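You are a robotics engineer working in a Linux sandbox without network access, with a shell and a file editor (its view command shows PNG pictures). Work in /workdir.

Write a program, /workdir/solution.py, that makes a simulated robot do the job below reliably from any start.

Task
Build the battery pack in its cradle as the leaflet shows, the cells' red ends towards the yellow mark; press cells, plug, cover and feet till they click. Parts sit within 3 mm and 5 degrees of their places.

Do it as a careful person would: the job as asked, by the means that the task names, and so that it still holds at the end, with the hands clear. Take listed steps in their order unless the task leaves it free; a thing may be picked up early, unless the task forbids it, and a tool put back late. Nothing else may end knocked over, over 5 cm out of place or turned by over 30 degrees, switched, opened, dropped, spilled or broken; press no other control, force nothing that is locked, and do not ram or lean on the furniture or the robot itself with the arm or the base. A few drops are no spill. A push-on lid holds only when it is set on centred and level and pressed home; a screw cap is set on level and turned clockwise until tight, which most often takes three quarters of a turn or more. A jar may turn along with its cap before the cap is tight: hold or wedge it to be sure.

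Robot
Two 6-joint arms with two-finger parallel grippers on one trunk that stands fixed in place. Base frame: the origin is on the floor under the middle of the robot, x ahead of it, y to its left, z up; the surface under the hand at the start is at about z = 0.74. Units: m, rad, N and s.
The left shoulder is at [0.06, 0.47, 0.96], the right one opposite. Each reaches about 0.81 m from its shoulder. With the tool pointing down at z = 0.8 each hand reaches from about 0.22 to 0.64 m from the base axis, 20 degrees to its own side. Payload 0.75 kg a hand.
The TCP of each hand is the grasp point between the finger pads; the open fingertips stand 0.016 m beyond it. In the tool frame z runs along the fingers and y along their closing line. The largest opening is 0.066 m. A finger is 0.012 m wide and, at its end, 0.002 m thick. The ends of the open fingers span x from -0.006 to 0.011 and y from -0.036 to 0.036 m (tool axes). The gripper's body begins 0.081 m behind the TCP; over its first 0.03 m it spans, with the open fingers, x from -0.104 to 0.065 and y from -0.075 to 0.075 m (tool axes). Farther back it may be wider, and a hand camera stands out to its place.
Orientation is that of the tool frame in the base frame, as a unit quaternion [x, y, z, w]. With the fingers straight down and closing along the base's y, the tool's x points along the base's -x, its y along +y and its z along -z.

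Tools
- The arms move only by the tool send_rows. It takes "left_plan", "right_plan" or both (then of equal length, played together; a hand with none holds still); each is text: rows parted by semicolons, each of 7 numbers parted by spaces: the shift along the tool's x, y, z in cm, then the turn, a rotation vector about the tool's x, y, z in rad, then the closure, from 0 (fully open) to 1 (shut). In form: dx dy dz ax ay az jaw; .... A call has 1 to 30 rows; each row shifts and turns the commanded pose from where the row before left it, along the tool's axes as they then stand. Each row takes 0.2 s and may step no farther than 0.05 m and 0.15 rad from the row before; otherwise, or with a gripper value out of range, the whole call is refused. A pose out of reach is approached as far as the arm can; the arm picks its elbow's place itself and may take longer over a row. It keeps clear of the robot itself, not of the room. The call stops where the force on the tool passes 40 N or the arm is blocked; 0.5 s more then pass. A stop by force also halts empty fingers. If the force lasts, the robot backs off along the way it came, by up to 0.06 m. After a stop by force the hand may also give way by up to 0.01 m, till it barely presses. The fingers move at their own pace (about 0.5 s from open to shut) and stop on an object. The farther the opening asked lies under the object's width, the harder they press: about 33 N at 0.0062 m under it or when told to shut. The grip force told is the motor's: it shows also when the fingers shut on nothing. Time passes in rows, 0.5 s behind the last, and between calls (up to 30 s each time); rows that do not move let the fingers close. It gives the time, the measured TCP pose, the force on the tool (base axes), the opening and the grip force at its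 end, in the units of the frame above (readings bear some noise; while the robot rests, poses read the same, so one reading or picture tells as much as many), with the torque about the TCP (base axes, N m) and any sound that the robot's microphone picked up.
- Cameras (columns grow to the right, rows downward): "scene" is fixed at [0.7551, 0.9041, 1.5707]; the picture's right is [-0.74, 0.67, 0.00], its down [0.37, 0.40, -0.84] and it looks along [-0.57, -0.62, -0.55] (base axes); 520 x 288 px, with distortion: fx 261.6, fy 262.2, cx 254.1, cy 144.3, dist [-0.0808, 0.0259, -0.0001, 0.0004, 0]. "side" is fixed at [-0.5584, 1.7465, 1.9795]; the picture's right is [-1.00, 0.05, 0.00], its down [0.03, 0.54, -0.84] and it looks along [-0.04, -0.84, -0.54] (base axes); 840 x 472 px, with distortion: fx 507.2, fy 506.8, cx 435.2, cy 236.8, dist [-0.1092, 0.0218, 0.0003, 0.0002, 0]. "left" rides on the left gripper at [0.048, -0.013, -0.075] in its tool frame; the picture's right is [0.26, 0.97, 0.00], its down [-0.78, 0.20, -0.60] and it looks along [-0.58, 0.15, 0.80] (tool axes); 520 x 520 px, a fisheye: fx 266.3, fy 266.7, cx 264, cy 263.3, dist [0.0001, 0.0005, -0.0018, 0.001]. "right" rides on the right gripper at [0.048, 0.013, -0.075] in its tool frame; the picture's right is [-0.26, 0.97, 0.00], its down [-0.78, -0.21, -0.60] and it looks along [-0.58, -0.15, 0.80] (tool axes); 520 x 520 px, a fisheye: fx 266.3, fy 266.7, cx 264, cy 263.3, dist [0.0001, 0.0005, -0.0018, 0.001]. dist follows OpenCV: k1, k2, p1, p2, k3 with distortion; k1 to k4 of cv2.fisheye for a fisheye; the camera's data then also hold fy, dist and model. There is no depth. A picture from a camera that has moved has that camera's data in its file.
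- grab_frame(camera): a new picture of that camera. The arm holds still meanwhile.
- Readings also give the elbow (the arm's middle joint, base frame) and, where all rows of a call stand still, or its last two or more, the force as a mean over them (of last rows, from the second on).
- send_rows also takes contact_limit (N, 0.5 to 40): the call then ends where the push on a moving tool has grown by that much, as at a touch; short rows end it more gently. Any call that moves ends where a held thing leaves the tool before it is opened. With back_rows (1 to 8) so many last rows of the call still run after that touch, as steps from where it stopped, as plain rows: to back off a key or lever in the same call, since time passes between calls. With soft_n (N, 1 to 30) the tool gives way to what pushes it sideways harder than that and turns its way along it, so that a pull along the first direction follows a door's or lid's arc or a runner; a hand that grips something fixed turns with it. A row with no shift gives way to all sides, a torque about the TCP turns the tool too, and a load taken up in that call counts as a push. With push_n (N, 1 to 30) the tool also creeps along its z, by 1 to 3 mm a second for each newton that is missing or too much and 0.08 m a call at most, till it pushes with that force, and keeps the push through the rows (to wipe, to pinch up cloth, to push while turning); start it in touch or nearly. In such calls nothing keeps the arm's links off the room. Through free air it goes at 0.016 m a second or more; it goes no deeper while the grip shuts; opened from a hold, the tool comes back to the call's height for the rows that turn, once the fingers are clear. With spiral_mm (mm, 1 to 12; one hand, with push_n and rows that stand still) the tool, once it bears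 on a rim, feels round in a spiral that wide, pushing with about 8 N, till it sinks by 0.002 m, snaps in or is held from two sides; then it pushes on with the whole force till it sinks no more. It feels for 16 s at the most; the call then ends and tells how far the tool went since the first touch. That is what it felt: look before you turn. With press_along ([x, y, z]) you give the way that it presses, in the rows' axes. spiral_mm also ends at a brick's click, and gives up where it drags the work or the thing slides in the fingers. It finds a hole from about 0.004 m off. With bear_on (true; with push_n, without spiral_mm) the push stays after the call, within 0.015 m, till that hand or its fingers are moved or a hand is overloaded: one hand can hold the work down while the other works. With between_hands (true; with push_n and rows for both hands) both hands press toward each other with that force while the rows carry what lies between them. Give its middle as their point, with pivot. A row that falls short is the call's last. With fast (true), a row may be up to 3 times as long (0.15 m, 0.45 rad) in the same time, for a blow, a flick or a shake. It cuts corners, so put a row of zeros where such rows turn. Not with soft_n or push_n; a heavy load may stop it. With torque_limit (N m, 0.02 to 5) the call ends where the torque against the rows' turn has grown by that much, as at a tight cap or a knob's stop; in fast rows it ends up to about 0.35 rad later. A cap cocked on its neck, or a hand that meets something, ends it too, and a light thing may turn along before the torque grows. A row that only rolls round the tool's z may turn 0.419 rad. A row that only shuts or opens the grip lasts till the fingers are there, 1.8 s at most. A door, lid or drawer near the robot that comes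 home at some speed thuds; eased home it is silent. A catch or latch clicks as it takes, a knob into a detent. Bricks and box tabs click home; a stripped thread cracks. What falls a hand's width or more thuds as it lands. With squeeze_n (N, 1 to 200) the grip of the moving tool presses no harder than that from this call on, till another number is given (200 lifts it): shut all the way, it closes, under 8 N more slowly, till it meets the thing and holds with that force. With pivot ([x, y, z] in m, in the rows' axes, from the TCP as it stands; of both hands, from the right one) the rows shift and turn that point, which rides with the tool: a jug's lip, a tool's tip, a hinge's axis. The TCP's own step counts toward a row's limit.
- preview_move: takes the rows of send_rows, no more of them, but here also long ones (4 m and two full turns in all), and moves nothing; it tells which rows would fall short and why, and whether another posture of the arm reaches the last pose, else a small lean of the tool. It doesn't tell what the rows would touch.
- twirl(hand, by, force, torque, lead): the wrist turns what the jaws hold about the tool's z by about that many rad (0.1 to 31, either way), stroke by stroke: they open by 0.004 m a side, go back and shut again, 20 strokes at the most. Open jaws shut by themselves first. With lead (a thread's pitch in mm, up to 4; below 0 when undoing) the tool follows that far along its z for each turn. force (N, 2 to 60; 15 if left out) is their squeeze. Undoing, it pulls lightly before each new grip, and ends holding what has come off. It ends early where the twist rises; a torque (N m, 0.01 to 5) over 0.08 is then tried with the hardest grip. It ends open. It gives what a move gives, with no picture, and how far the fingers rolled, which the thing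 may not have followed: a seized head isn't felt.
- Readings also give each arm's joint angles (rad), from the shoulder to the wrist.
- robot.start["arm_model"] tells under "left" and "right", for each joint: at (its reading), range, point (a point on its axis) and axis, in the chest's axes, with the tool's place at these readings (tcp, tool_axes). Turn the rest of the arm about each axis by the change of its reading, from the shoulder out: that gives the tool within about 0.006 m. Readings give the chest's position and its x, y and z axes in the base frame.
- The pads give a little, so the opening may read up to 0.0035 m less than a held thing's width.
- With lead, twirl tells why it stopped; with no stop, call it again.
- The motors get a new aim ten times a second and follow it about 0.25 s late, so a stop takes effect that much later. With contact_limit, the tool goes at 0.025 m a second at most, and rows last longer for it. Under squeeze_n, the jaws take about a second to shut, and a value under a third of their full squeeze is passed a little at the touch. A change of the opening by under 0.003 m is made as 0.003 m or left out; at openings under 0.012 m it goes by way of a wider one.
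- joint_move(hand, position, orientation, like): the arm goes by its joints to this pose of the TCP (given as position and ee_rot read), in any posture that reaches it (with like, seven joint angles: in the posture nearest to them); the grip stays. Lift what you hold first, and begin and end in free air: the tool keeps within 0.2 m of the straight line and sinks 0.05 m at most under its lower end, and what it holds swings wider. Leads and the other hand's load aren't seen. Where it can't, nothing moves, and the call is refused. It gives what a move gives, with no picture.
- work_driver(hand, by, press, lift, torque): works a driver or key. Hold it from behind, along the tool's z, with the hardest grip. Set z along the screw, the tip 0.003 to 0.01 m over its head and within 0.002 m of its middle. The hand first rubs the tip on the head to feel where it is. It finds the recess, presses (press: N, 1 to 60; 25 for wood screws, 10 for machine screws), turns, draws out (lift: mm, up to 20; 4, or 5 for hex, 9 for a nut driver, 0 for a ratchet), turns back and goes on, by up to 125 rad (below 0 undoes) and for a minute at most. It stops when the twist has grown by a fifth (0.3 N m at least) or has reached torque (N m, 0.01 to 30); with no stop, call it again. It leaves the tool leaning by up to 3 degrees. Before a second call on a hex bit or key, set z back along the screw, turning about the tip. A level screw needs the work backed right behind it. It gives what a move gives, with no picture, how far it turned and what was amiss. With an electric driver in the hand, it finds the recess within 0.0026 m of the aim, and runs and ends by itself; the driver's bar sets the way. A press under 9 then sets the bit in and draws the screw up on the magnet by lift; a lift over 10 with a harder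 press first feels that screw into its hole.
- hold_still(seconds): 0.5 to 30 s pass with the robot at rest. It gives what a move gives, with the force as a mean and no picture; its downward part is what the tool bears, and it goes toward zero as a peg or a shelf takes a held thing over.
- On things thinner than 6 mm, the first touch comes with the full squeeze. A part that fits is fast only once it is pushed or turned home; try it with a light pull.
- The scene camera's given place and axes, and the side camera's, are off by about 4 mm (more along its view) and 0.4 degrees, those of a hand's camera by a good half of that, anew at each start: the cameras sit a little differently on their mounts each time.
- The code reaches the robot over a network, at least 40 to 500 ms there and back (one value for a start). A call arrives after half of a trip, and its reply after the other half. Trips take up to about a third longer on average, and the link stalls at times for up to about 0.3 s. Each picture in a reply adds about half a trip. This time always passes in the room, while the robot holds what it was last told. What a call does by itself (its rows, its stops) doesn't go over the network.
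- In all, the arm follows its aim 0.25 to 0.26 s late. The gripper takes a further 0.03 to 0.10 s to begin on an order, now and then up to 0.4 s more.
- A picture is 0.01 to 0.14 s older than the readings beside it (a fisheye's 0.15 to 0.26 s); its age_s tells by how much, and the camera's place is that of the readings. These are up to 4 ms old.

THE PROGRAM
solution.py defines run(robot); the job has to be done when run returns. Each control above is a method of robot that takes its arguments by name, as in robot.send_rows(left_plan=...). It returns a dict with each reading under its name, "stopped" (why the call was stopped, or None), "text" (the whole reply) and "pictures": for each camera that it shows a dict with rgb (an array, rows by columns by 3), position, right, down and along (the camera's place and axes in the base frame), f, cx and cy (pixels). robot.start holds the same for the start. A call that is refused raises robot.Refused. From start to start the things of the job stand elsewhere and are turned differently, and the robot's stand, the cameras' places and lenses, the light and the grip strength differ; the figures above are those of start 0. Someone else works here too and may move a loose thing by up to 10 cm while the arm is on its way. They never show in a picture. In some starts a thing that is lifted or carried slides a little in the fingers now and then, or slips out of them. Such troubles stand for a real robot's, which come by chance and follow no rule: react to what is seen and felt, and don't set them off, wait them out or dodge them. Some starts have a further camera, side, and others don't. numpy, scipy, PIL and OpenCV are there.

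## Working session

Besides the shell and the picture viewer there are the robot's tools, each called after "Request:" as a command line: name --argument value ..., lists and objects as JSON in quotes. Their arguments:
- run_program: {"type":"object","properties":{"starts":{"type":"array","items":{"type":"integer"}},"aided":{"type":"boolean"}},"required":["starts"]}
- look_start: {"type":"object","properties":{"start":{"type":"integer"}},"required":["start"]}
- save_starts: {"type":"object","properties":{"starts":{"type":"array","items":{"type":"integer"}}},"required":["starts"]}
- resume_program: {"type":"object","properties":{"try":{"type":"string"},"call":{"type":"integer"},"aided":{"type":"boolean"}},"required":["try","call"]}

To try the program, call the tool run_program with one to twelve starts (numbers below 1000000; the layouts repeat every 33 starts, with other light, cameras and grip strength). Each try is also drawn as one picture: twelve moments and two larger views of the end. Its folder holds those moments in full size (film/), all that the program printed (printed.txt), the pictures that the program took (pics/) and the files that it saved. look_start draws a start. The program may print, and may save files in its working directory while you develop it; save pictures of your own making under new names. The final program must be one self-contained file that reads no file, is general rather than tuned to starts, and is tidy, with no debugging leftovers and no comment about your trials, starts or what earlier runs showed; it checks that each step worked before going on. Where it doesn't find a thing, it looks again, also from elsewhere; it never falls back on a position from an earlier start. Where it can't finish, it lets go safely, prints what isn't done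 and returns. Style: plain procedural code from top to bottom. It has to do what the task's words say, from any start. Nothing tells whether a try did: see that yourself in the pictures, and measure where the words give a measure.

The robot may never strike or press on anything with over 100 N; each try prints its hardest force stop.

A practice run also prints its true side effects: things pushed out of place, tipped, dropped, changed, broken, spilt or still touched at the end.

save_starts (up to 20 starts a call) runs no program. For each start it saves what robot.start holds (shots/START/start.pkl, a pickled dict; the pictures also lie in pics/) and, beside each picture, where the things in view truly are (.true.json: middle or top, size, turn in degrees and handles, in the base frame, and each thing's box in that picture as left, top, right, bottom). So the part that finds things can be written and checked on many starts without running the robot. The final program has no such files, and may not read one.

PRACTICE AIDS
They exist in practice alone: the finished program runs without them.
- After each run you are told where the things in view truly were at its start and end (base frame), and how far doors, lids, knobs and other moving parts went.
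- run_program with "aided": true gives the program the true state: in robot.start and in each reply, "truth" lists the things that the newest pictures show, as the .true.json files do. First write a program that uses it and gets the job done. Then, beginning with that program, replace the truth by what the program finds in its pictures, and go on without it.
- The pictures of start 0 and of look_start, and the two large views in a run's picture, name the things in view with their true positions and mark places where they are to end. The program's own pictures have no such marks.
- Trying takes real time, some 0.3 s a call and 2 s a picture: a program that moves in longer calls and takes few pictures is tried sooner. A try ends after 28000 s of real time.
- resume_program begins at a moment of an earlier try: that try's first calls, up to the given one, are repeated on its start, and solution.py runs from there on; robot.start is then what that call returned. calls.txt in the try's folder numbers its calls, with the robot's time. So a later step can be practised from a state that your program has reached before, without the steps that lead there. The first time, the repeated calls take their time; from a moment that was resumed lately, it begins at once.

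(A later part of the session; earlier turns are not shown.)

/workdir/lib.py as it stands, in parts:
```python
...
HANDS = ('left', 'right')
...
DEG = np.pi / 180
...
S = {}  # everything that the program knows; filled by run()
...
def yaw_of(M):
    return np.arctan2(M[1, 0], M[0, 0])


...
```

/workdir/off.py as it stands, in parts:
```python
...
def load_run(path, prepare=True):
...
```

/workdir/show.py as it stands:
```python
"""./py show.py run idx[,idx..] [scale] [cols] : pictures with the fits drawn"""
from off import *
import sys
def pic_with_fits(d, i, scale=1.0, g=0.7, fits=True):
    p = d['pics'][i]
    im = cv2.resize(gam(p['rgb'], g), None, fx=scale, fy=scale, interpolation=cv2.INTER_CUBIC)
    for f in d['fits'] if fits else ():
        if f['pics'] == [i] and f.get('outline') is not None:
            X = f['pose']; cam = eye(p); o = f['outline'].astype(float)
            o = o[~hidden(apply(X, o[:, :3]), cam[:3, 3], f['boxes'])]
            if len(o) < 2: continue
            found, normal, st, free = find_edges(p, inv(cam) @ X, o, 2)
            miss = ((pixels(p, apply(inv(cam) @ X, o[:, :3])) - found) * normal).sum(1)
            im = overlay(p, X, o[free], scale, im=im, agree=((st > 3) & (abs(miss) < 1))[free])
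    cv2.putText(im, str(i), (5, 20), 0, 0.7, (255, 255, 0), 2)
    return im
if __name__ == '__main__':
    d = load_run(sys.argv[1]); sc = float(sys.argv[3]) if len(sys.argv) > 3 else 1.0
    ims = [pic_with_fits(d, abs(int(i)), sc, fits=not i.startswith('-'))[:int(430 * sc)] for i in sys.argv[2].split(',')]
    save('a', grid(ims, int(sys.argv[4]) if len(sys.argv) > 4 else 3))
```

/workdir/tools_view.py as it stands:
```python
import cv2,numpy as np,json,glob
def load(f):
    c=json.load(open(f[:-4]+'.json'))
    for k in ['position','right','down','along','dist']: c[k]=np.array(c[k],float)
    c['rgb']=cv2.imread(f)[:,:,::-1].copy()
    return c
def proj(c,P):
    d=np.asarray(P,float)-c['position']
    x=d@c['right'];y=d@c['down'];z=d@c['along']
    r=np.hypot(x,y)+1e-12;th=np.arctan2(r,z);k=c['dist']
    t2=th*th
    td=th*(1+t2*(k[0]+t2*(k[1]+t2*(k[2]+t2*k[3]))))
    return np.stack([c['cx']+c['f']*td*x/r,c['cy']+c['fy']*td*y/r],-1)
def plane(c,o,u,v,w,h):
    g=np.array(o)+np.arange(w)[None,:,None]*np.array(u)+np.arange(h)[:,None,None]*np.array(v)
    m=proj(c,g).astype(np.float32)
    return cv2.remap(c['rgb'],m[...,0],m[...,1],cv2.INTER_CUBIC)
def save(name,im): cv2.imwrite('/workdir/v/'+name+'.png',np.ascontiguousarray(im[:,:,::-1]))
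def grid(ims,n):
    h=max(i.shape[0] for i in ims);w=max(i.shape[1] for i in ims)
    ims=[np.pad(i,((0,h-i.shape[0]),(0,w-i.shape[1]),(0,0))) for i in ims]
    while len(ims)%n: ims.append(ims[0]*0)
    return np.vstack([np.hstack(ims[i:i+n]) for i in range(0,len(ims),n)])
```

Request:
run_program --starts '[46,60,63,43,35,40,49,50,53,54]' --aided true

```text
start 46: the program ran to its end; ended at 543 s after 291 calls; force stops 0; side effects: none; picture: runs/021_start46/film.png
truly, at the start (base frame, m): battery shell middle [0.511, 0.192, 0.747], turned -169.0 degrees; protection board middle [0.427, -0.054, 0.753], turned -88.0 degrees; battery cell middle [0.63, 0.035, 0.749], turned -118.0 degrees; battery cell middle [0.449, 0.101, 0.749], turned 173.0 degrees; battery cell middle [0.497, -0.135, 0.754], turned -157.0 degrees; battery cell middle [0.562, -0.136, 0.755], turned 87.0 degrees; battery cell middle [0.422, -0.342, 0.749], turned -100.0 degrees; battery cell middle [0.561, -0.04, 0.755], turned -139.0 degrees; plug block middle [0.342, -0.431, 0.748], turned -101.0 degrees; battery cover middle [0.57, -0.287, 0.75], turned 9.0 degrees; rubber foot middle [0.614, -0.198, 0.746], turned 173.0 degrees; rubber foot middle [0.546, -0.362, 0.746], turned 102.0 degrees; dusty fan middle [0.497, -0.52, 0.746], turned -78.0 degrees; cell holder middle [0.388, -0.055, 0.745], turned -88.0 degrees; thumb nut middle [0.54, -0.648, 0.781], turned -90.0 degrees
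truly, at the end (base frame, m): battery shell middle [0.52, -0.032, 0.761], turned -80.0 degrees; protection board middle [0.494, -0.126, 0.753], turned -89.0 degrees; battery cell middle [0.589, 0.14, 0.749], turned -167.0 degrees; battery cell middle [0.449, 0.101, 0.749], turned 173.0 degrees; battery cell middle [0.382, -0.282, 0.749], turned -74.0 degrees; battery cell middle [0.564, -0.137, 0.755], turned 89.0 degrees; battery cell middle [0.422, -0.342, 0.749], turned -100.0 degrees; battery cell middle [0.328, 0.129, 0.749], turned 88.0 degrees; plug block middle [0.342, -0.431, 0.748], turned -101.0 degrees; battery cover middle [0.57, -0.287, 0.75], turned 9.0 degrees; rubber foot middle [0.614, -0.198, 0.746], turned 173.0 degrees; rubber foot middle [0.546, -0.362, 0.746], turned 102.0 degrees; green network lead middle [0.516, 0.465, 0.743]; dusty fan middle [0.497, -0.52, 0.746], turned -78.0 degrees; laptop drive middle [0.542, 0.325, 0.795], turned -125.0 degrees; drive holder middle [0.542, 0.325, 0.753], turned -125.0 degrees
Not done: the shell and what comes after it.
S0103001 S1104102 STOP slip S0103002 sh- S0103001 S0103000 S0013001 sh- S0013000 cpu 130

start 60: the program ran to its end; ended at 908 s after 509 calls; force stops 0; side effects: none; picture: runs/021_start60/film.png
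truly, at the start (base frame, m): battery shell middle [0.45, 0.314, 0.747], turned 155.0 degrees; protection board middle [0.442, 0.1, 0.753], turned -90.0 degrees; battery cell middle [0.513, 0.153, 0.755], turned -172.0 degrees; battery cell middle [0.388, -0.095, 0.749], turned -36.0 degrees; battery cell middle [0.507, 0.045, 0.755], turned -76.0 degrees; battery cell middle [0.305, 0.077, 0.749], turned -28.0 degrees; battery cell middle [0.626, 0.067, 0.749], turned -125.0 degrees; battery cell middle [0.49, -0.141, 0.749], turned -130.0 degrees; plug block middle [0.357, -0.127, 0.748], turned -105.0 degrees; battery cover middle [0.601, -0.151, 0.75], turned -109.0 degrees; rubber foot middle [0.486, -0.267, 0.746], turned -153.0 degrees; rubber foot middle [0.402, -0.205, 0.746], turned 31.0 degrees; cell holder middle [0.403, 0.1, 0.745], turned -90.0 degrees; laptop drive middle [0.542, 0.475, 0.795], turned -125.0 degrees; drive holder middle [0.542, 0.475, 0.753], turned -125.0 degrees; dusty fan middle [0.497, -0.37, 0.746], turned -78.0 degrees
truly, at the end (base frame, m): battery shell middle [0.543, 0.1, 0.753], turned -90.0 degrees; protection board middle [0.542, 0.108, 0.758], turned 90.0 degrees; battery cell middle [0.557, 0.109, 0.758], turned -90.0 degrees; battery cell middle [0.528, 0.039, 0.758], turned -90.0 degrees; battery cell middle [0.557, 0.039, 0.759], turned -90.0 degrees; battery cell middle [0.557, 0.179, 0.758], turned -91.0 degrees; battery cell middle [0.528, 0.109, 0.759], turned -90.0 degrees; battery cell middle [0.528, 0.179, 0.758], turned -90.0 degrees; plug block middle [0.438, -0.119, 0.75], turned -175.0 degrees; battery cover middle [0.601, -0.151, 0.75], turned -109.0 degrees; rubber foot middle [0.486, -0.267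, 0.746], turned -153.0 degrees; rubber foot middle [0.402, -0.205, 0.746], turned 31.0 degrees; dusty fan middle [0.497, -0.37, 0.746], turned -78.0 degrees; laptop drive middle [0.542, 0.475, 0.795], turned -125.0 degrees; thumb nut middle [0.54, -0.498, 0.781], turned -90.0 degrees; clamp bar middle [0.54, -0.528, 0.777], turned -90.0 degrees
Not done: the plug and what comes after it.
S1116112 sh+ ce+ ce+ ce+ ce+ ce+ S1116112 ce+ bo+ S1116112 S1116112 S1116112 S1116112 S1116112 cpu 137

start 63: the program ran to its end; ended at 1374 s after 680 calls; force stops 0; side effects: none; picture: runs/021_start63/film.png
truly, at the start (base frame, m): battery shell middle [0.498, 0.171, 0.747], turned -8.0 degrees; protection board middle [0.439, -0.045, 0.753], turned -89.0 degrees; battery cell middle [0.621, 0.1, 0.749], turned -48.0 degrees; battery cell middle [0.426, -0.169, 0.753], turned -99.0 degrees; battery cell middle [0.529, -0.027, 0.755], turned 134.0 degrees; battery cell middle [0.473, -0.139, 0.749], turned 86.0 degrees; battery cell middle [0.394, -0.066, 0.753], turned -131.0 degrees; battery cell middle [0.709, -0.3, 0.749], turned 109.0 degrees; plug block middle [0.496, -0.323, 0.748], turned 105.0 degrees; battery cover middle [0.505, -0.261, 0.75], turned 1.0 degrees; rubber foot middle [0.506, -0.419, 0.746], turned 63.0 degrees; rubber foot middle [0.607, -0.199, 0.746], turned -121.0 degrees; cell holder middle [0.4, -0.045, 0.745], turned -89.0 degrees; dusty fan middle [0.497, -0.52, 0.746], turned -78.0 degrees
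truly, at the end (base frame, m): battery shell middle [0.543, -0.05, 0.753], turned -90.0 degrees; battery cell middle [0.557, 0.029, 0.758], turned -90.0 degrees; battery cell middle [0.528, -0.041, 0.758], turned -90.0 degrees; battery cell middle [0.557, -0.111, 0.758], turned -90.0 degrees; battery cell middle [0.557, -0.041, 0.758], turned -91.0 degrees; battery cell middle [0.528, 0.029, 0.758], turned -91.0 degrees; plug block middle [0.543, -0.16, 0.759], turned -90.0 degrees; battery cover middle [0.543, -0.041, 0.763], turned 90.0 degrees; rubber foot middle [0.543, -0.119, 0.777], turned -90.0 degrees; rubber foot middle [0.543, 0.037, 0.777], turned 90.0 degrees; dusty fan middle [0.497, -0.52, 0.746], turned -78.0 degrees; green network lead middle [0.516, 0.465, 0.743]; laptop drive middle [0.542, 0.325, 0.795], turned -125.0 degrees; drive holder middle [0.542, 0.325, 0.753], turned -125.0 degrees; thumb nut middle [0.54, -0.648, 0.781], turned -90.0 degrees; green plug middle [0.592, 0.419, 0.746], turned -90.0 degrees
S1116112 spiral anchor sh- sh+ ce+ ce+ tips+ ce+ ce+ ce+ ce+ bo+ pl+ co+ fo+ spiral anchor spiral spiral spiral fo- spiral spiral spiral spiral fo- tips+ fo+ cpu 70

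start 43: the program ran to its end; ended at 879 s after 482 calls; force stops 0; side effects: none; picture: runs/021_start43/film.png
truly, at the start (base frame, m): battery shell middle [0.43, 0.274, 0.747], turned -12.0 degrees; protection board middle [0.346, 0.05, 0.753], turned -89.0 degrees; battery cell middle [0.342, 0.167, 0.753], turned 94.0 degrees; battery cell middle [0.298, 0.109, 0.753], turned 1.0 degrees; battery cell middle [0.376, -0.192, 0.749], turned -134.0 degrees; battery cell middle [0.447, 0.08, 0.755], turned 157.0 degrees; battery cell middle [0.533, -0.014, 0.749], turned -120.0 degrees; battery cell middle [0.446, -0.034, 0.755], turned 102.0 degrees; plug block middle [0.326, -0.119, 0.748], turned 124.0 degrees; battery cover middle [0.478, -0.299, 0.75], turned 13.0 degrees; rubber foot middle [0.47, -0.115, 0.746], turned 91.0 degrees; rubber foot middle [0.241, -0.133, 0.746], turned -55.0 degrees; cell holder middle [0.307, 0.049, 0.745], turned -89.0 degrees; dusty fan middle [0.397, -0.42, 0.746], turned -78.0 degrees; laptop drive middle [0.442, 0.425, 0.795], turned -125.0 degrees; drive holder middle [0.442, 0.425, 0.753], turned -125.0 degrees
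truly, at the end (base frame, m): battery shell middle [0.442, 0.05, 0.753], turned -90.0 degrees; protection board middle [0.443, 0.058, 0.758], turned 90.0 degrees; battery cell middle [0.428, 0.059, 0.759], turned -91.0 degrees; battery cell middle [0.457, 0.059, 0.759], turned -91.0 degrees; battery cell middle [0.457, 0.129, 0.758], turned -91.0 degrees; battery cell middle [0.428, 0.129, 0.758], turned -91.0 degrees; battery cell middle [0.456, -0.011, 0.758], turned -90.0 degrees; plug block middle [0.442, -0.061, 0.759], turned -90.0 degrees; battery cover middle [0.442, 0.059, 0.763], turned -90.0 degrees; rubber foot middle [0.442, -0.019, 0.777], turned -90.0 degrees; rubber foot middle [0.443, 0.137, 0.777], turned 90.0 degrees; laptop drive middle [0.442, 0.425, 0.795], turned -125.0 degrees; dusty fan middle [0.397, -0.42, 0.746], turned -78.0 degrees; thumb nut middle [0.44, -0.548, 0.781], turned -90.0 degrees; drive holder middle [0.442, 0.425, 0.753], turned -125.0 degrees; clamp bar middle [0.44, -0.578, 0.777], turned -90.0 degrees
S1116112 sh+ ce+ ce+ ce+ ce+ S1116112 ce+ ce+ bo- bo+ pl+ co+ fo+ fo+ cpu 69

start 35: the program ran to its end; ended at 850 s after 483 calls; force stops 0; side effects: none; picture: runs/021_start35/film.png
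truly, at the start (base frame, m): battery shell middle [0.458, 0.277, 0.747], turned -162.0 degrees; protection board middle [0.363, 0.043, 0.753], turned -88.0 degrees; battery cell middle [0.3, 0.252, 0.749], turned -107.0 degrees; battery cell middle [0.305, 0.046, 0.753], turned -161.0 degrees; battery cell middle [0.28, -0.267, 0.749], turned -81.0 degrees; battery cell middle [0.432, 0.08, 0.753], turned -168.0 degrees; battery cell middle [0.486, -0.013, 0.755], turned 106.0 degrees; battery cell middle [0.548, 0.069, 0.753], turned 138.0 degrees; plug block middle [0.48, -0.327, 0.748], turned 129.0 degrees; battery cover middle [0.43, -0.2, 0.75], turned 10.0 degrees; rubber foot middle [0.362, -0.282, 0.746], turned -141.0 degrees; rubber foot middle [0.577, -0.238, 0.746], turned 159.0 degrees; cell holder middle [0.324, 0.041, 0.745], turned -88.0 degrees; laptop drive middle [0.492, 0.425, 0.795], turned -125.0 degrees; drive holder middle [0.492, 0.425, 0.753], turned -125.0 degrees; dusty fan middle [0.447, -0.42, 0.746], turned -78.0 degrees
truly, at the end (base frame, m): battery shell middle [0.492, 0.05, 0.753], turned -90.0 degrees; protection board middle [0.493, 0.058, 0.758], turned -90.0 degrees; battery cell middle [0.507, 0.129, 0.758], turned -90.0 degrees; battery cell middle [0.507, 0.059, 0.759], turned -91.0 degrees; battery cell middle [0.507, -0.011, 0.758], turned -91.0 degrees; battery cell middle [0.478, 0.129, 0.758], turned -90.0 degrees; battery cell middle [0.478, 0.059, 0.758], turned -90.0 degrees; battery cell middle [0.478, -0.011, 0.758], turned -91.0 degrees; plug block middle [0.492, -0.061, 0.759], turned -90.0 degrees; battery cover middle [0.492, 0.059, 0.763], turned -90.0 degrees; rubber foot middle [0.493, 0.137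, 0.777], turned 89.0 degrees; rubber foot middle [0.492, -0.019, 0.777], turned -90.0 degrees; laptop drive middle [0.492, 0.425, 0.795], turned -125.0 degrees; dusty fan middle [0.447, -0.42, 0.746], turned -78.0 degrees; thumb nut middle [0.49, -0.548, 0.781], turned -90.0 degrees; drive holder middle [0.492, 0.425, 0.753], turned -125.0 degrees
S1116112 S1116112 sh+ ce+ ce+ ce+ ce+ ce+ ce+ bo+ pl+ co+ fo+ fo+ cpu 77

start 40: the program ran to its end; ended at 740 s after 451 calls; force stops 0; side effects: none; picture: runs/021_start40/film.png
truly, at the start (base frame, m): battery shell middle [0.432, 0.21, 0.747], turned 0.0 degrees; protection board middle [0.373, -0.046, 0.753], turned -96.0 degrees; battery cell middle [0.523, -0.009, 0.755], turned -120.0 degrees; battery cell middle [0.487, -0.305, 0.749], turned -24.0 degrees; battery cell middle [0.363, 0.135, 0.749], turned 32.0 degrees; battery cell middle [0.454, -0.019, 0.755], turned -108.0 degrees; battery cell middle [0.44, 0.082, 0.753], turned -175.0 degrees; battery cell middle [0.501, -0.107, 0.755], turned 120.0 degrees; plug block middle [0.587, -0.358, 0.748], turned 153.0 degrees; battery cover middle [0.387, -0.236, 0.75], turned -2.0 degrees; rubber foot middle [0.344, -0.328, 0.746], turned -101.0 degrees; rubber foot middle [0.413, -0.353, 0.746], turned -160.0 degrees; cell holder middle [0.334, -0.042, 0.745], turned -96.0 degrees; laptop drive middle [0.492, 0.325, 0.795], turned -125.0 degrees
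truly, at the end (base frame, m): battery shell middle [0.492, -0.05, 0.753], turned -90.0 degrees; protection board middle [0.492, -0.041, 0.758], turned -90.0 degrees; battery cell middle [0.478, -0.041, 0.758], turned -90.0 degrees; battery cell middle [0.478, -0.111, 0.759], turned -90.0 degrees; battery cell middle [0.507, 0.029, 0.759], turned -89.0 degrees; battery cell middle [0.507, -0.041, 0.758], turned -90.0 degrees; battery cell middle [0.507, -0.111, 0.758], turned -90.0 degrees; battery cell middle [0.478, 0.029, 0.758], turned -90.0 degrees; plug block middle [0.492, -0.16, 0.759], turned -90.0 degrees; battery cover middle [0.492, -0.041, 0.763], turned 90.0 degrees; dusty fan middle [0.447, -0.52, 0.746], turned -78.0 degrees; green network lead middle [0.466, 0.465, 0.743]; laptop drive middle [0.492, 0.325, 0.795], turned -125.0 degrees; drive holder middle [0.492, 0.325, 0.753], turned -125.0 degrees; green plug middle [0.542, 0.419, 0.746], turned -90.0 degrees; green plug middle [0.542, 0.511, 0.746], turned -90.0 degrees
S1116112 sh+ ce+ ce+ ce+ ce+ ce+ ce+ bo+ pl+ co+ fo+ fo+ cpu 65

start 49: the program ran to its end; ended at 1115 s after 675 calls; force stops 4, the hardest at 40 N; side effects: none; picture: runs/021_start49/film.png
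truly, at the start (base frame, m): battery shell middle [0.438, 0.206, 0.747], turned 1.0 degrees; protection board middle [0.36, -0.005, 0.753], turned -85.0 degrees; battery cell middle [0.567, 0.075, 0.749], turned 111.0 degrees; battery cell middle [0.32, 0.268, 0.749], turned 13.0 degrees; battery cell middle [0.437, -0.084, 0.753], turned -163.0 degrees; battery cell middle [0.303, 0.103, 0.753], turned -98.0 degrees; battery cell middle [0.275, -0.212, 0.749], turned -90.0 degrees; battery cell middle [0.553, -0.081, 0.752], turned -36.0 degrees; plug block middle [0.507, -0.323, 0.748], turned -87.0 degrees; battery cover middle [0.457, -0.237, 0.75], turned 5.0 degrees; rubber foot middle [0.424, -0.306, 0.746], turned -143.0 degrees; rubber foot middle [0.557, -0.141, 0.746], turned 170.0 degrees; cell holder middle [0.321, -0.008, 0.745], turned -85.0 degrees; laptop drive middle [0.492, 0.375, 0.795], turned -125.0 degrees; dusty fan middle [0.447, -0.47, 0.746], turned -78.0 degrees; drive holder middle [0.492, 0.375, 0.753], turned -125.0 degrees
truly, at the end (base frame, m): battery shell middle [0.493, 0.001, 0.753], turned -90.0 degrees; battery cell middle [0.478, 0.01, 0.758], turned -90.0 degrees; battery cell middle [0.478, 0.08, 0.759], turned -91.0 degrees; battery cell middle [0.507, -0.06, 0.758], turned -90.0 degrees; battery cell middle [0.507, 0.01, 0.759], turned -91.0 degrees; battery cell middle [0.478, -0.06, 0.758], turned -89.0 degrees; battery cell middle [0.507, 0.08, 0.759], turned -90.0 degrees; plug block middle [0.493, -0.11, 0.759], turned -91.0 degrees; battery cover middle [0.493, 0.01, 0.763], turned -90.0 degrees; rubber foot middle [0.403, 0.135, 0.747], turned -57.0 degrees; rubber foot middle [0.492, -0.068, 0.777],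 turned 90.0 degrees; laptop drive middle [0.492, 0.375, 0.795], turned -125.0 degrees; dusty fan middle [0.447, -0.47, 0.746], turned -78.0 degrees; green network lead middle [0.465, 0.515, 0.743]; drive holder middle [0.492, 0.375, 0.753], turned -125.0 degrees; thumb nut middle [0.49, -0.598, 0.781], turned -90.0 degrees
Not done: the foot and what comes after it.
S1116112 spiral sh+ ce+ ce+ ce+ ce+ ce+ ce+ S1116112 spiral bo+ spiral pl+ spiral co+ fo- S1116111 spiral STOP STOP spiral spiral spiral STOP S1116112 fo- fo+ S1116111 S1116111 S1116111 cpu 108

start 50: the program ran to its end; ended at 797 s after 387 calls; force stops 0; side effects: none; picture: runs/021_start50/film.png
truly, at the start (base frame, m): battery shell middle [0.424, 0.266, 0.747], turned 23.0 degrees; protection board middle [0.378, 0.011, 0.753], turned -79.0 degrees; battery cell middle [0.487, -0.04, 0.755], turned 149.0 degrees; battery cell middle [0.323, -0.022, 0.753], turned -177.0 degrees; battery cell middle [0.398, -0.173, 0.749], turned -178.0 degrees; battery cell middle [0.583, 0.138, 0.749], turned 124.0 degrees; battery cell middle [0.408, 0.101, 0.749], turned 80.0 degrees; battery cell middle [0.559, -0.142, 0.749], turned 7.0 degrees; plug block middle [0.325, -0.162, 0.748], turned -180.0 degrees; battery cover middle [0.605, -0.261, 0.75], turned -36.0 degrees; rubber foot middle [0.334, -0.307, 0.746], turned -146.0 degrees; cell holder middle [0.34, 0.003, 0.745], turned -79.0 degrees; laptop drive middle [0.492, 0.425, 0.795], turned -125.0 degrees; drive holder middle [0.492, 0.425, 0.753], turned -125.0 degrees; dusty fan middle [0.447, -0.42, 0.746], turned -78.0 degrees
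truly, at the end (base frame, m): battery shell middle [0.492, 0.05, 0.753], turned -90.0 degrees; protection board middle [0.492, 0.059, 0.758], turned -90.0 degrees; battery cell middle [0.478, -0.011, 0.758], turned -89.0 degrees; battery cell middle [0.507, 0.129, 0.759], turned -90.0 degrees; battery cell middle [0.507, -0.011, 0.758], turned -90.0 degrees; battery cell middle [0.477, 0.129, 0.758], turned -90.0 degrees; battery cell middle [0.507, 0.059, 0.758], turned -90.0 degrees; battery cell middle [0.478, 0.059, 0.758], turned -91.0 degrees; plug block middle [0.325, -0.162, 0.748], turned -180.0 degrees; battery cover middle [0.605, -0.261, 0.75], turned -36.0 degrees; rubber foot middle [0.545, 0.026, 0.746], turned 108.0 degrees; laptop drive middle [0.492, 0.425, 0.795], turned -125.0 degrees; leaflet middle [0.734, 0.096, 0.873], turned -89.0 degrees; drive holder middle [0.492, 0.425, 0.753], turned -125.0 degrees; dusty fan middle [0.447, -0.42, 0.746], turned -78.0 degrees; cell holder middle [0.341, 0.004, 0.745], turned -79.0 degrees
Traceback (most recent call last):
  File "solution.py", line 1947, in run
    try: _run(robot)
         ~~~~^^^^^^^
  File "solution.py", line 1822, in run
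    if not install(kind, seats):
           ~~~~~~~^^^^^^^^^^^^^
  File "solution.py", line 1798, in install
    look_around()
    ~~~~~~~~~~~^^
  File "solution.py", line 1456, in look_around
    survey(overview())
    ~~~~~~^^^^^^^^^^^^
  File "solution.py", line 1944, in survey
    if CUR['surveys'] > 7: raise Exception('too many surveys')
                           ^^^^^^^^^^^^^^^^^^^^^^^^^^^^^^^^^^^
Exception: too many surveys
S1116112 S1116112 sh+ ce+ ce+ ce+ ce+ ce+ ce+ bo- S1116012 S1116012 S1116012 S1116011 S1116012 S1116012 cpu 118

start 53: the program ran to its end; ended at 713 s after 452 calls; force stops 0; side effects: none; picture: runs/021_start53/film.png
truly, at the start (base frame, m): battery shell middle [0.415, 0.121, 0.747], turned 20.0 degrees; protection board middle [0.404, -0.127, 0.753], turned -89.0 degrees; battery cell middle [0.47, -0.154, 0.755], turned -48.0 degrees; battery cell middle [0.492, -0.027, 0.755], turned -11.0 degrees; battery cell middle [0.528, -0.102, 0.755], turned 93.0 degrees; battery cell middle [0.355, -0.01, 0.753], turned 134.0 degrees; battery cell middle [0.285, -0.328, 0.749], turned -78.0 degrees; battery cell middle [0.572, -0.229, 0.749], turned -163.0 degrees; plug block middle [0.611, -0.353, 0.748], turned -137.0 degrees; battery cover middle [0.437, -0.305, 0.75], turned 2.0 degrees; rubber foot middle [0.543, -0.376, 0.746], turned -101.0 degrees; rubber foot middle [0.296, -0.434, 0.746], turned -101.0 degrees; dusty fan middle [0.447, -0.57, 0.746], turned -78.0 degrees; cell holder middle [0.365, -0.127, 0.745], turned -89.0 degrees; laptop drive middle [0.492, 0.275, 0.795], turned -125.0 degrees; thumb nut middle [0.49, -0.698, 0.781], turned -90.0 degrees
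truly, at the end (base frame, m): battery shell middle [0.492, -0.101, 0.753], turned -90.0 degrees; protection board middle [0.492, -0.092, 0.758], turned 90.0 degrees; battery cell middle [0.507, -0.021, 0.759], turned -90.0 degrees; battery cell middle [0.478, -0.022, 0.758], turned -90.0 degrees; battery cell middle [0.507, -0.091, 0.758], turned -90.0 degrees; battery cell middle [0.507, -0.161, 0.759], turned -89.0 degrees; battery cell middle [0.478, -0.092, 0.759], turned -89.0 degrees; battery cell middle [0.478, -0.162, 0.759], turned -90.0 degrees; plug block middle [0.493, -0.211, 0.759], turned -90.0 degrees; battery cover middle [0.492, -0.092, 0.763], turned -90.0 degrees; rubber foot middle [0.493, -0.17, 0.777], turned -91.0 degrees; green network lead middle [0.466, 0.415, 0.743]; dusty fan middle [0.447, -0.57, 0.746], turned -78.0 degrees; laptop drive middle [0.492, 0.275, 0.795], turned -125.0 degrees; drive holder middle [0.492, 0.275, 0.753], turned -125.0 degrees; green plug middle [0.542, 0.461, 0.746], turned -90.0 degrees
S1116112 sh+ S1116112 ce+ ce+ ce+ ce+ ce+ ce+ bo+ pl+ co+ tips+ fo+ fo+ cpu 69

start 54: the program ran to its end; ended at 978 s after 616 calls; force stops 0; side effects: none; picture: runs/021_start54/film.png
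truly, at the start (base frame, m): battery shell middle [0.451, 0.163, 0.747], turned 16.0 degrees; protection board middle [0.392, -0.05, 0.753], turned -90.0 degrees; battery cell middle [0.287, 0.058, 0.749], turned -90.0 degrees; battery cell middle [0.555, -0.001, 0.752], turned 34.0 degrees; battery cell middle [0.345, -0.03, 0.753], turned -180.0 degrees; battery cell middle [0.465, -0.07, 0.755], turned -164.0 degrees; battery cell middle [0.566, -0.161, 0.749], turned 6.0 degrees; battery cell middle [0.618, -0.387, 0.749], turned -29.0 degrees; plug block middle [0.557, -0.095, 0.748], turned 25.0 degrees; battery cover middle [0.418, -0.256, 0.75], turned -167.0 degrees; rubber foot middle [0.445, -0.397, 0.746], turned 66.0 degrees; rubber foot middle [0.311, -0.418, 0.746], turned 177.0 degrees; cell holder middle [0.353, -0.05, 0.745], turned -90.0 degrees; laptop drive middle [0.492, 0.325, 0.795], turned -125.0 degrees; drive holder middle [0.492, 0.325, 0.753], turned -125.0 degrees; dusty fan middle [0.447, -0.52, 0.746], turned -78.0 degrees
truly, at the end (base frame, m): battery shell middle [0.492, -0.049, 0.753], turned -90.0 degrees; protection board middle [0.492, -0.04, 0.758], turned -90.0 degrees; battery cell middle [0.477, -0.11, 0.759], turned -90.0 degrees; battery cell middle [0.506, 0.03, 0.759], turned -90.0 degrees; battery cell middle [0.477, -0.04, 0.758], turned -91.0 degrees; battery cell middle [0.506, -0.11, 0.758], turned -89.0 degrees; battery cell middle [0.506, -0.04, 0.758], turned -90.0 degrees; battery cell middle [0.477, 0.03, 0.758], turned -90.0 degrees; plug block middle [0.491, -0.16, 0.759], turned -90.0 degrees; battery cover middle [0.492, -0.04, 0.763], turned 90.0 degrees; dusty fan middle [0.447, -0.52, 0.746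], turned -78.0 degrees; green network lead middle [0.466, 0.465, 0.743]; laptop drive middle [0.492, 0.325, 0.795], turned -125.0 degrees; drive holder middle [0.492, 0.325, 0.753], turned -125.0 degrees; green plug middle [0.542, 0.419, 0.746], turned -90.0 degrees; green plug middle [0.542, 0.511, 0.746], turned -90.0 degrees
S1116112 slip S1116112 sh- sh+ ce+ ce+ ce+ ce+ S1116112 ce- ce+ ce+ bo- bo+ S1116112 pl+ co+ fo+ fo+ cpu 111
```

```bash
cd /workdir; grep -v "settle\|SAID stopp" runs/021_start46/notes.txt | head -30 | cut -c1-150; echo; grep -v "settle\|SAID stopp" runs/021_start60/notes.txt | tail -42 | cut -c1-150; echo; grep -v "settle\|SAID stopp" runs/021_start50/notes.txt | tail -22 | cut -c1-150; ./py show.py runs/021_start46 -1,-2,-3,-4,-5,-6 0.9 3
```

```text
[61|12] SURVEY 0103001
[61|12] PLAN cell right spot cost 19.1 lean 25 26 from [576.5 -26.3 757.1] to [ 675. -420.  749.]
[81|13]  track False [ 8.6  1.7 -0.  -0.   0.1 -0.8] 26 0.31
[98|21] SURVEY 1104102
[113|21] TAKE False 
[113|21] PLAN cell right spot cost 22.4 lean 9 0 from [ 513.2 -122.8  756.4] to [ 390. -285.  749.]
[123|22]  track True [ 6.9  8.4 -1.9  0.   0.2 -1.4] 74 0.87
[123|22] TAKE False 
[123|22] PLAN cell right spot cost 22.3 lean 3 6 from [ 510.8 -133.2  753.3] to [ 390. -285.  749.]
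[131|23]  track True [ 0.6 -0.8 -1.1  0.  -0.1 -0.1] 75 0.88
[132|24]  track True [ 1.5  2.5 -1.4  0.  -0.3 -0.3] 72 0.85
[138|25]  grip True [-0.4  0.2 -0.7 -0.  -0.2 -0.4] [(32, 0.64), (38, 0.76)] w 16.9
[138|25] TAKE True [ 8.9 -0.1 -4.   0.1 -0.2 -3.5]
[142|26]  grip True [-0.2  0.  -0.6 -0.   0.7  0.2] [(43, 0.86), (50, 1.0)] w 16.9
[151|27]  track True [-5.5  1.9 -2.2  0.  -0.9 -0.1] 72 0.85
[151|27] PLAN cell left spot cost 23.7 lean 38 0 from [571.5 -22.2 760.2] to [345. 135. 749.]
[165|28]  track True [ 0.3  3.7 -1.2  0.   1.  -0.2] 72 0.85
[166|29]  track True [ 0.2  0.5 -1.6 -0.  -0.6 -0.4] 69 0.81
[180|30]  grip True [-0.4 -0.1 -3.9 -0.  -2.4  0.5] [(32, 0.6), (51, 0.98)] w 16.9
[180|30] TAKE True [ 4.   0.1 -1.7 -4.6  0.2  0. ]
[185|31]  grip True [-0.1  0.  -0.1  0.   0.  -0. ] [(50, 0.96), (50, 0.96)] w 16.9
[194|32]  track True [ 0.4  6.5  0.3  0.  -0.7 -0.3] 82 0.96
[194|32] PLAN cell left spot cost 62.1 lean 44 13 from [640.8  50.  748.5] to [600. 150. 749.]
[202|33]  track True [-0.3  0.3  1.4  0.  -0.2 -0.8] 80 0.94
[203|34]  track True [ 0.8 -1.   0.7 -0.  -1.2 -0.6] 81 0.95
[216|35]  grip True [ 0.1 -0.1 -4.2  0.  -0.7  0.5] [(19, 0.34), (55, 0.95)] w 16.6
[216|35] TAKE True [ -5.    0.1   0.4 -13.5   0.2   2.7]
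[220|36]  grip True [ 0.2 -0.   0.4  0.  -0.4  0. ] [(53, 0.91), (51, 0.88)] w 16.6
[229|37]  track True [-0.1 -2.2  1.3 -0.  -0.8 -0.5] 78 0.92
[229|37] PLAN shell left spot cost 24.1 lean 5 6 from [528.7 204.5 739.4] to [480. 180. 740.]

[563|87] TAKE True [-19.6  -0.   13.9 -11.1   0.   16.2]
[570|88]  grip True [ 0.5  0.   0.1 -0.3  0.1  0.3] [(22, 0.42), (42, 0.79), (22, 0.42)] w 0.6
[570|88]  station [-0.5  0.2  0.3  0.   0.  -0. ] play [-0. -0. -0.] [(66, 1.0), (80, 0.98)]
[571|89]  grip True [-0.6  0.1  0.  -0.5  0.1  0.1] [(38, 0.72), (43, 0.81), (38, 0.72)] w 0.6
[571|89]  station [-0.1 -0.1 -0.1 -0.   0.  -0. ] play [-0. -0.  0.] [(58, 1.0), (69, 0.99)]
[578|89]   push 3 [-0.9  0.5  0.7] 11.4
[579|89]   push 8 [-0.9  0.7  0.4] 16.4
[581|89] LOWER True clicks 0
[586|90]  station [-0.3  0.7  0.4  0.   0.  -0.1] play [-0.3  0.6 -0.1] [(163, 0.99), (185, 0.97)]
[586|90]  offset [ 0.1 -0.1  6.8  1.2  0.4 -0. ] 134 0.94
[586|90] PUT board True
[600|92] INSPECT False []
[619|100] SURVEY 1116112
[641|102] INSPECT False []
[660|110] SURVEY 1116112
[683|112] INSPECT False []
[702|120] SURVEY 1116112
[724|122] INSPECT False []
[744|130] SURVEY 1116112
[763|132] INSPECT True [array([ 1., -0.,  0.])]
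[763|132] PLAN plug right spot cost 11.7 lean 0 0 from [ 358.6 -124.   746.8] to [ 465.  -105.   748.2]
[770|133]  track True [-0.6  1.4  0.7  0.   0.   0.1] 98 1.00
[772|134]  track True [-0.5  0.3 -0.1  0.   0.   0.1] 95 0.97
[778|135]  grip True [ 6.4 -2.6 -0.3 -0.2 -0.  -0.9] [(23, 0.43), (23, 0.43), (31, 0.6)] w 18.9
[778|135] TAKE True [-8.8 -3.3  0.3 -7.5  5.4  0.3]
[782|136]  grip True [-3.7  1.  -0.4 -0.1  0.2  9. ] [(28, 0.54), (28, 0.54), (36, 0.68)] w 18.9
[792|137]  track True [-1.  -0.7  0.6  0.2  0.   0. ] 97 0.99
[801|139] INSPECT True [array([ 1.,  0., -0.])]
[801|139] PLAN plug right spot cost 12.0 lean 32 39 from [ 464.1 -109.6  749.8] to [ 435.  -105.   752.5]
[809|140]  track True [-0.9  0.8 -3.  -0.1 -0.   0.1] 98 1.00
[811|141]  track True [-0.2 -0.2  0.2 -0.1  0.1  0.3] 79 0.81
[818|142]  grip False [0. 0. 0. 0. 0. 0.] [(22, 0.36), (26, 0.43), (23, 0.38)] w 39.4
[843|150] SURVEY 1116112
[855|150] TAKE False 
[864|152] INSPECT True [array([ 1.,  0., -0.])]
[864|152] PLAN plug right spot cost 12.0 lean 38 33 from [ 466.9 -110.4  750.1] to [ 450.  -120.   752.4]
[870|153]  track True [-4.   4.9 -0.7  0.1  0.3 -4.9] 97 0.99
[872|154]  track True [-0.3  0.1  0.2  0.3  0.2  0.2] 89 0.91
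[884|155]  grip True [-3.4 -0.  -2.8 -0.1  1.9  0. ] [(0, 0.0), (0, 0.0), (45, 0.7)] w 40.0
[884|155] TAKE True [ 9.3  0.1 -7.1  5.   0.   0.6]
[895|156]  grip True [-0.   0.1 -0.3 -0.6 -0.5 -0. ] [(32, 0.53), (39, 0.62), (16, 0.26)] w 40.0
[904|157]  track True [ 6.5 -0.1 -0.4  0.2  0.   3.2] 68 0.69

[573|76] TAKE True [19.3  0.1 13.1 10.8  0.1 15.4]
[577|77]  grip True [-0.3  0.2 -0.   0.1  0.1 -0.2] [(21, 0.4), (40, 0.75), (22, 0.42)] w 0.6
[577|77]  station [ 0.1 -0.6  0.  -0.   0.  -0.1] play [ 0.  -0.1 -0. ] [(66, 1.0), (78, 0.95)]
[580|78]  grip True [ 0.8 -0.2  0.   0.1  0.   0.2] [(39, 0.74), (46, 0.87), (39, 0.74)] w 0.6
[580|78]  station [ 0.1 -0.8 -0.2 -0.   0.  -0.1] play [ 0.  -0.1 -0. ] [(57, 0.98), (67, 0.97)]
[589|78]   push 3 [-1.3 -0.8  0.2] 8.5
[590|78]   push 8 [-1.3 -0.7  0.1] 15.4
[593|78] LOWER True clicks 0
[599|79]  station [-0.2 -0.8 -0.  -0.  -0.   0.1] play [-0.4 -0.3  0.2] [(168, 0.98), (179, 0.95)]
[599|79]  offset [ 1.  -0.2  7.3 -3.3 -0.4  0.1] 130 0.92
[599|79] PUT board False
[599|79] PLAN board left seat0 cost 17.9 lean 12 11 from [499.3  55.8 757.1] to [499.5  56.8 749.9]
[602|80]  track True [-1.8 -0.9 -0.4  1.3 -0.1 -0.4] 111 0.78
[605|81]  track True [-0.2  0.4  0.1  0.3 -0.1  0.1] 76 0.54
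[618|82]  grip False [0. 0. 0. 0. 0. 0.] [(27, 0.39), (17, 0.24), (25, 0.38)] w 0.0
[649|90] SURVEY 1116012
[662|90] TAKE False 
[678|98] SURVEY 1116012
[708|106] SURVEY 1116012
[737|114] SURVEY 1116011
[765|122] SURVEY 1116012
[795|130] SURVEY 1116012
```

View /workdir/v/a.png

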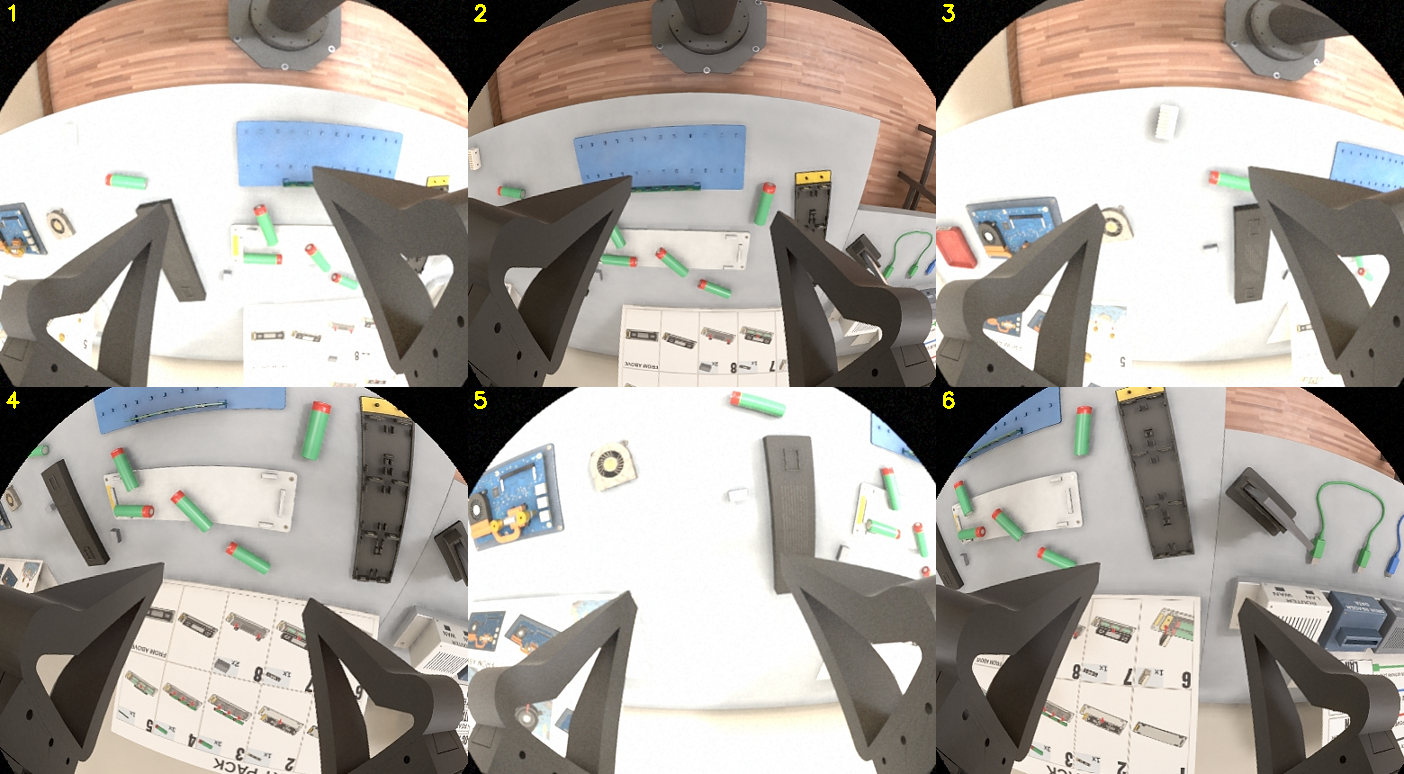

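```bash
cd /workdir; cat > t1.py <<'E'
from off import *
import sys
d=load_run('runs/021_start46')
print(S['cradle'][:3,3], yaw_of(S['cradle'])/DEG)
for h in HANDS: print(h,S['offsets'][h]/DEG,S['mount'][h]*[1000,1000,1000,57,57,57])
for i in range(13):
    p=d['pics'][i]; g=p['rgb'][p['free']>0]
    print(i,p['hand'],np.percentile(g.mean(1),[10,25,50,75,90]),(g.min(1)>=250).mean().round(2),[(f['count'],round(f['share'],2),(f['pose'][:3,3]*1000).round().tolist()) for f in d['fits'] if f['pics']==[i]][:8])
E
./py t1.py; cat > t2.py <<'E'
import glob,numpy as np,cv2,re
for r in sorted(glob.glob('runs/0[12]*_start*'))+sorted(glob.glob('shots/*')):
    out=[]
    for h in ('left','right'):
        f=glob.glob(r+'/pics/000_%s.png'%h)
        if f:
            im=cv2.imread(f[0])[60:260,160:360]; out.append((int(np.percentile(im.mean(2),60)),round(float((im.min(2)>=250).mean()),2)))
    if out and (max(o[0] for o in out)>215 or min(o[0] for o in out)<110): print(r,out)
E
./py t2.py; ./py show.py runs/021_start46 0,1,2,4,8,9,10,11,12 0.9 3
```

```text
[ 0.56 -0.04  0.75] -88.4917724425291
left [ 2.08 -0.49  0.49 -1.8  -1.02 -0.58] [ 1.22 -2.24 -2.23  0.1   0.    0.06]
right [-2.81  0.31  0.37  3.67 -3.16 -4.57] [ 0.04  0.85  1.49  0.08 -0.09 -0.13]
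0 left [ 58.    99.33 156.67 193.67 226.33] 0.0 [(100, np.float64(0.96), [346.0, 238.0, 979.0]), (29, np.float64(1.0), [541.0, -55.0, 746.0])]
1 right [120.67 180.   250.33 254.67 255.  ] 0.48 [(99, np.float64(0.95), [344.0, -170.0, 979.0]), (72, np.float64(0.56), [552.0, -44.0, 732.0]), (71, np.float64(0.56), [545.0, -44.0, 741.0]), (70, np.float64(0.56), [539.0, -43.0, 750.0]), (20, np.float64(0.14), [525.0, -306.0, 735.0]), (23, np.float64(0.16), [522.0, -306.0, 747.0]), (18, np.float64(0.18), [568.0, -301.0, 763.0]), (55, np.float64(0.43), [546.0, -35.0, 748.0])]
2 left [ 60.33 100.33 158.67 177.67 228.  ] 0.0 [(90, np.float64(0.87), [348.0, 19.0, 978.0]), (113, np.float64(0.8), [542.0, -55.0, 747.0])]
3 right [120.33 176.   252.   254.67 255.  ] 0.54 [(95, np.float64(0.91), [341.0, -420.0, 979.0]), (0, 0.0, [545.0, -40.0, 746.0]), (20, np.float64(0.33), [448.0, -641.0, 740.0]), (20, np.float64(0.33), [447.0, -686.0, 740.0])]
4 left [ 58.   136.   169.33 197.   229.67] 0.0 [(100, np.float64(0.96), [507.0, 75.0, 962.0]), (179, np.float64(0.92), [544.0, -43.0, 738.0]), (179, np.float64(0.92), [544.0, -43.0, 738.0]), (178, np.float64(0.92), [544.0, -43.0, 738.0]), (31, np.float64(0.19), [541.0, 146.0, 740.0]), (25, np.float64(0.16), [545.0, 145.0, 754.0]), (31, np.float64(0.21), [544.0, 143.0, 763.0]), (15, np.float64(0.48), [283.0, 157.0, 733.0])]
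5 right [159.   249.67 253.67 255.   255.  ] 0.71 [(90, np.float64(0.87), [563.0, -400.0, 981.0]), (32, np.float64(0.22), [560.0, -53.0, 748.0]), (53, np.float64(0.39), [543.0, -50.0, 746.0]), (36, np.float64(0.27), [558.0, -58.0, 760.0]), (35, np.float64(0.18), [546.0, -304.0, 735.0]), (28, np.float64(0.14), [570.0, -300.0, 739.0]), (19, np.float64(0.1), [547.0, -310.0, 758.0]), (46, np.float64(0.3), [551.0, -35.0, 749.0])]
6 left [ 65.   128.33 168.   186.67 227.67] 0.0 [(29, np.float64(0.67), [277.0, 149.0, 733.0]), (28, np.float64(0.67), [280.0, 152.0, 745.0]), (26, np.float64(0.62), [283.0, 154.0, 757.0]), (158, np.float64(0.81), [540.0, -57.0, 744.0])]
7 right [169.67 239.67 253.33 255.   255.  ] 0.66 [(25, np.float64(0.13), [573.0, -304.0, 739.0]), (23, np.float64(0.12), [572.0, -304.0, 744.0]), (28, np.float64(0.14), [548.0, -308.0, 752.0]), (133, np.float64(0.69), [543.0, -46.0, 740.0]), (132, np.float64(0.68), [542.0, -46.0, 751.0]), (133, np.float64(0.69), [542.0, -46.0, 752.0]), (133, np.float64(0.69), [549.0, -46.0, 751.0]), (25, np.float64(0.42), [786.0, -648.0, 740.0])]
8 right [170.67 226.67 253.33 255.   255.  ] 0.63 [(131, np.float64(0.82), [543.0, -45.0, 738.0]), (123, np.float64(0.77), [543.0, -45.0, 745.0]), (127, np.float64(0.81), [541.0, -45.0, 753.0]), (28, np.float64(0.14), [551.0, -307.0, 739.0]), (24, np.float64(0.12), [572.0, -304.0, 744.0]), (27, np.float64(0.14), [546.0, -307.0, 752.0])]
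9 left [102.33 154.   179.67 199.67 242.  ] 0.0 [(168, np.float64(0.87), [552.0, -45.0, 746.0])]
10 left [ 95.67 137.67 181.33 204.67 249.67] 0.02 [(131, np.float64(0.95), [552.0, -44.0, 746.0])]
11 right [160.   220.33 253.33 255.   255.  ] 0.64 [(63, np.float64(0.34), [558.0, -56.0, 743.0])]
12 right [159.33 203.67 252.   254.67 255.  ] 0.53 [(86, np.float64(0.57), [555.0, -46.0, 749.0])]
runs/017_start3 [(143, 0.0), (101, 0.0)]
runs/021_start46 [(147, 0.0), (253, 0.53)]
shots/3 [(143, 0.0), (101, 0.0)]
```

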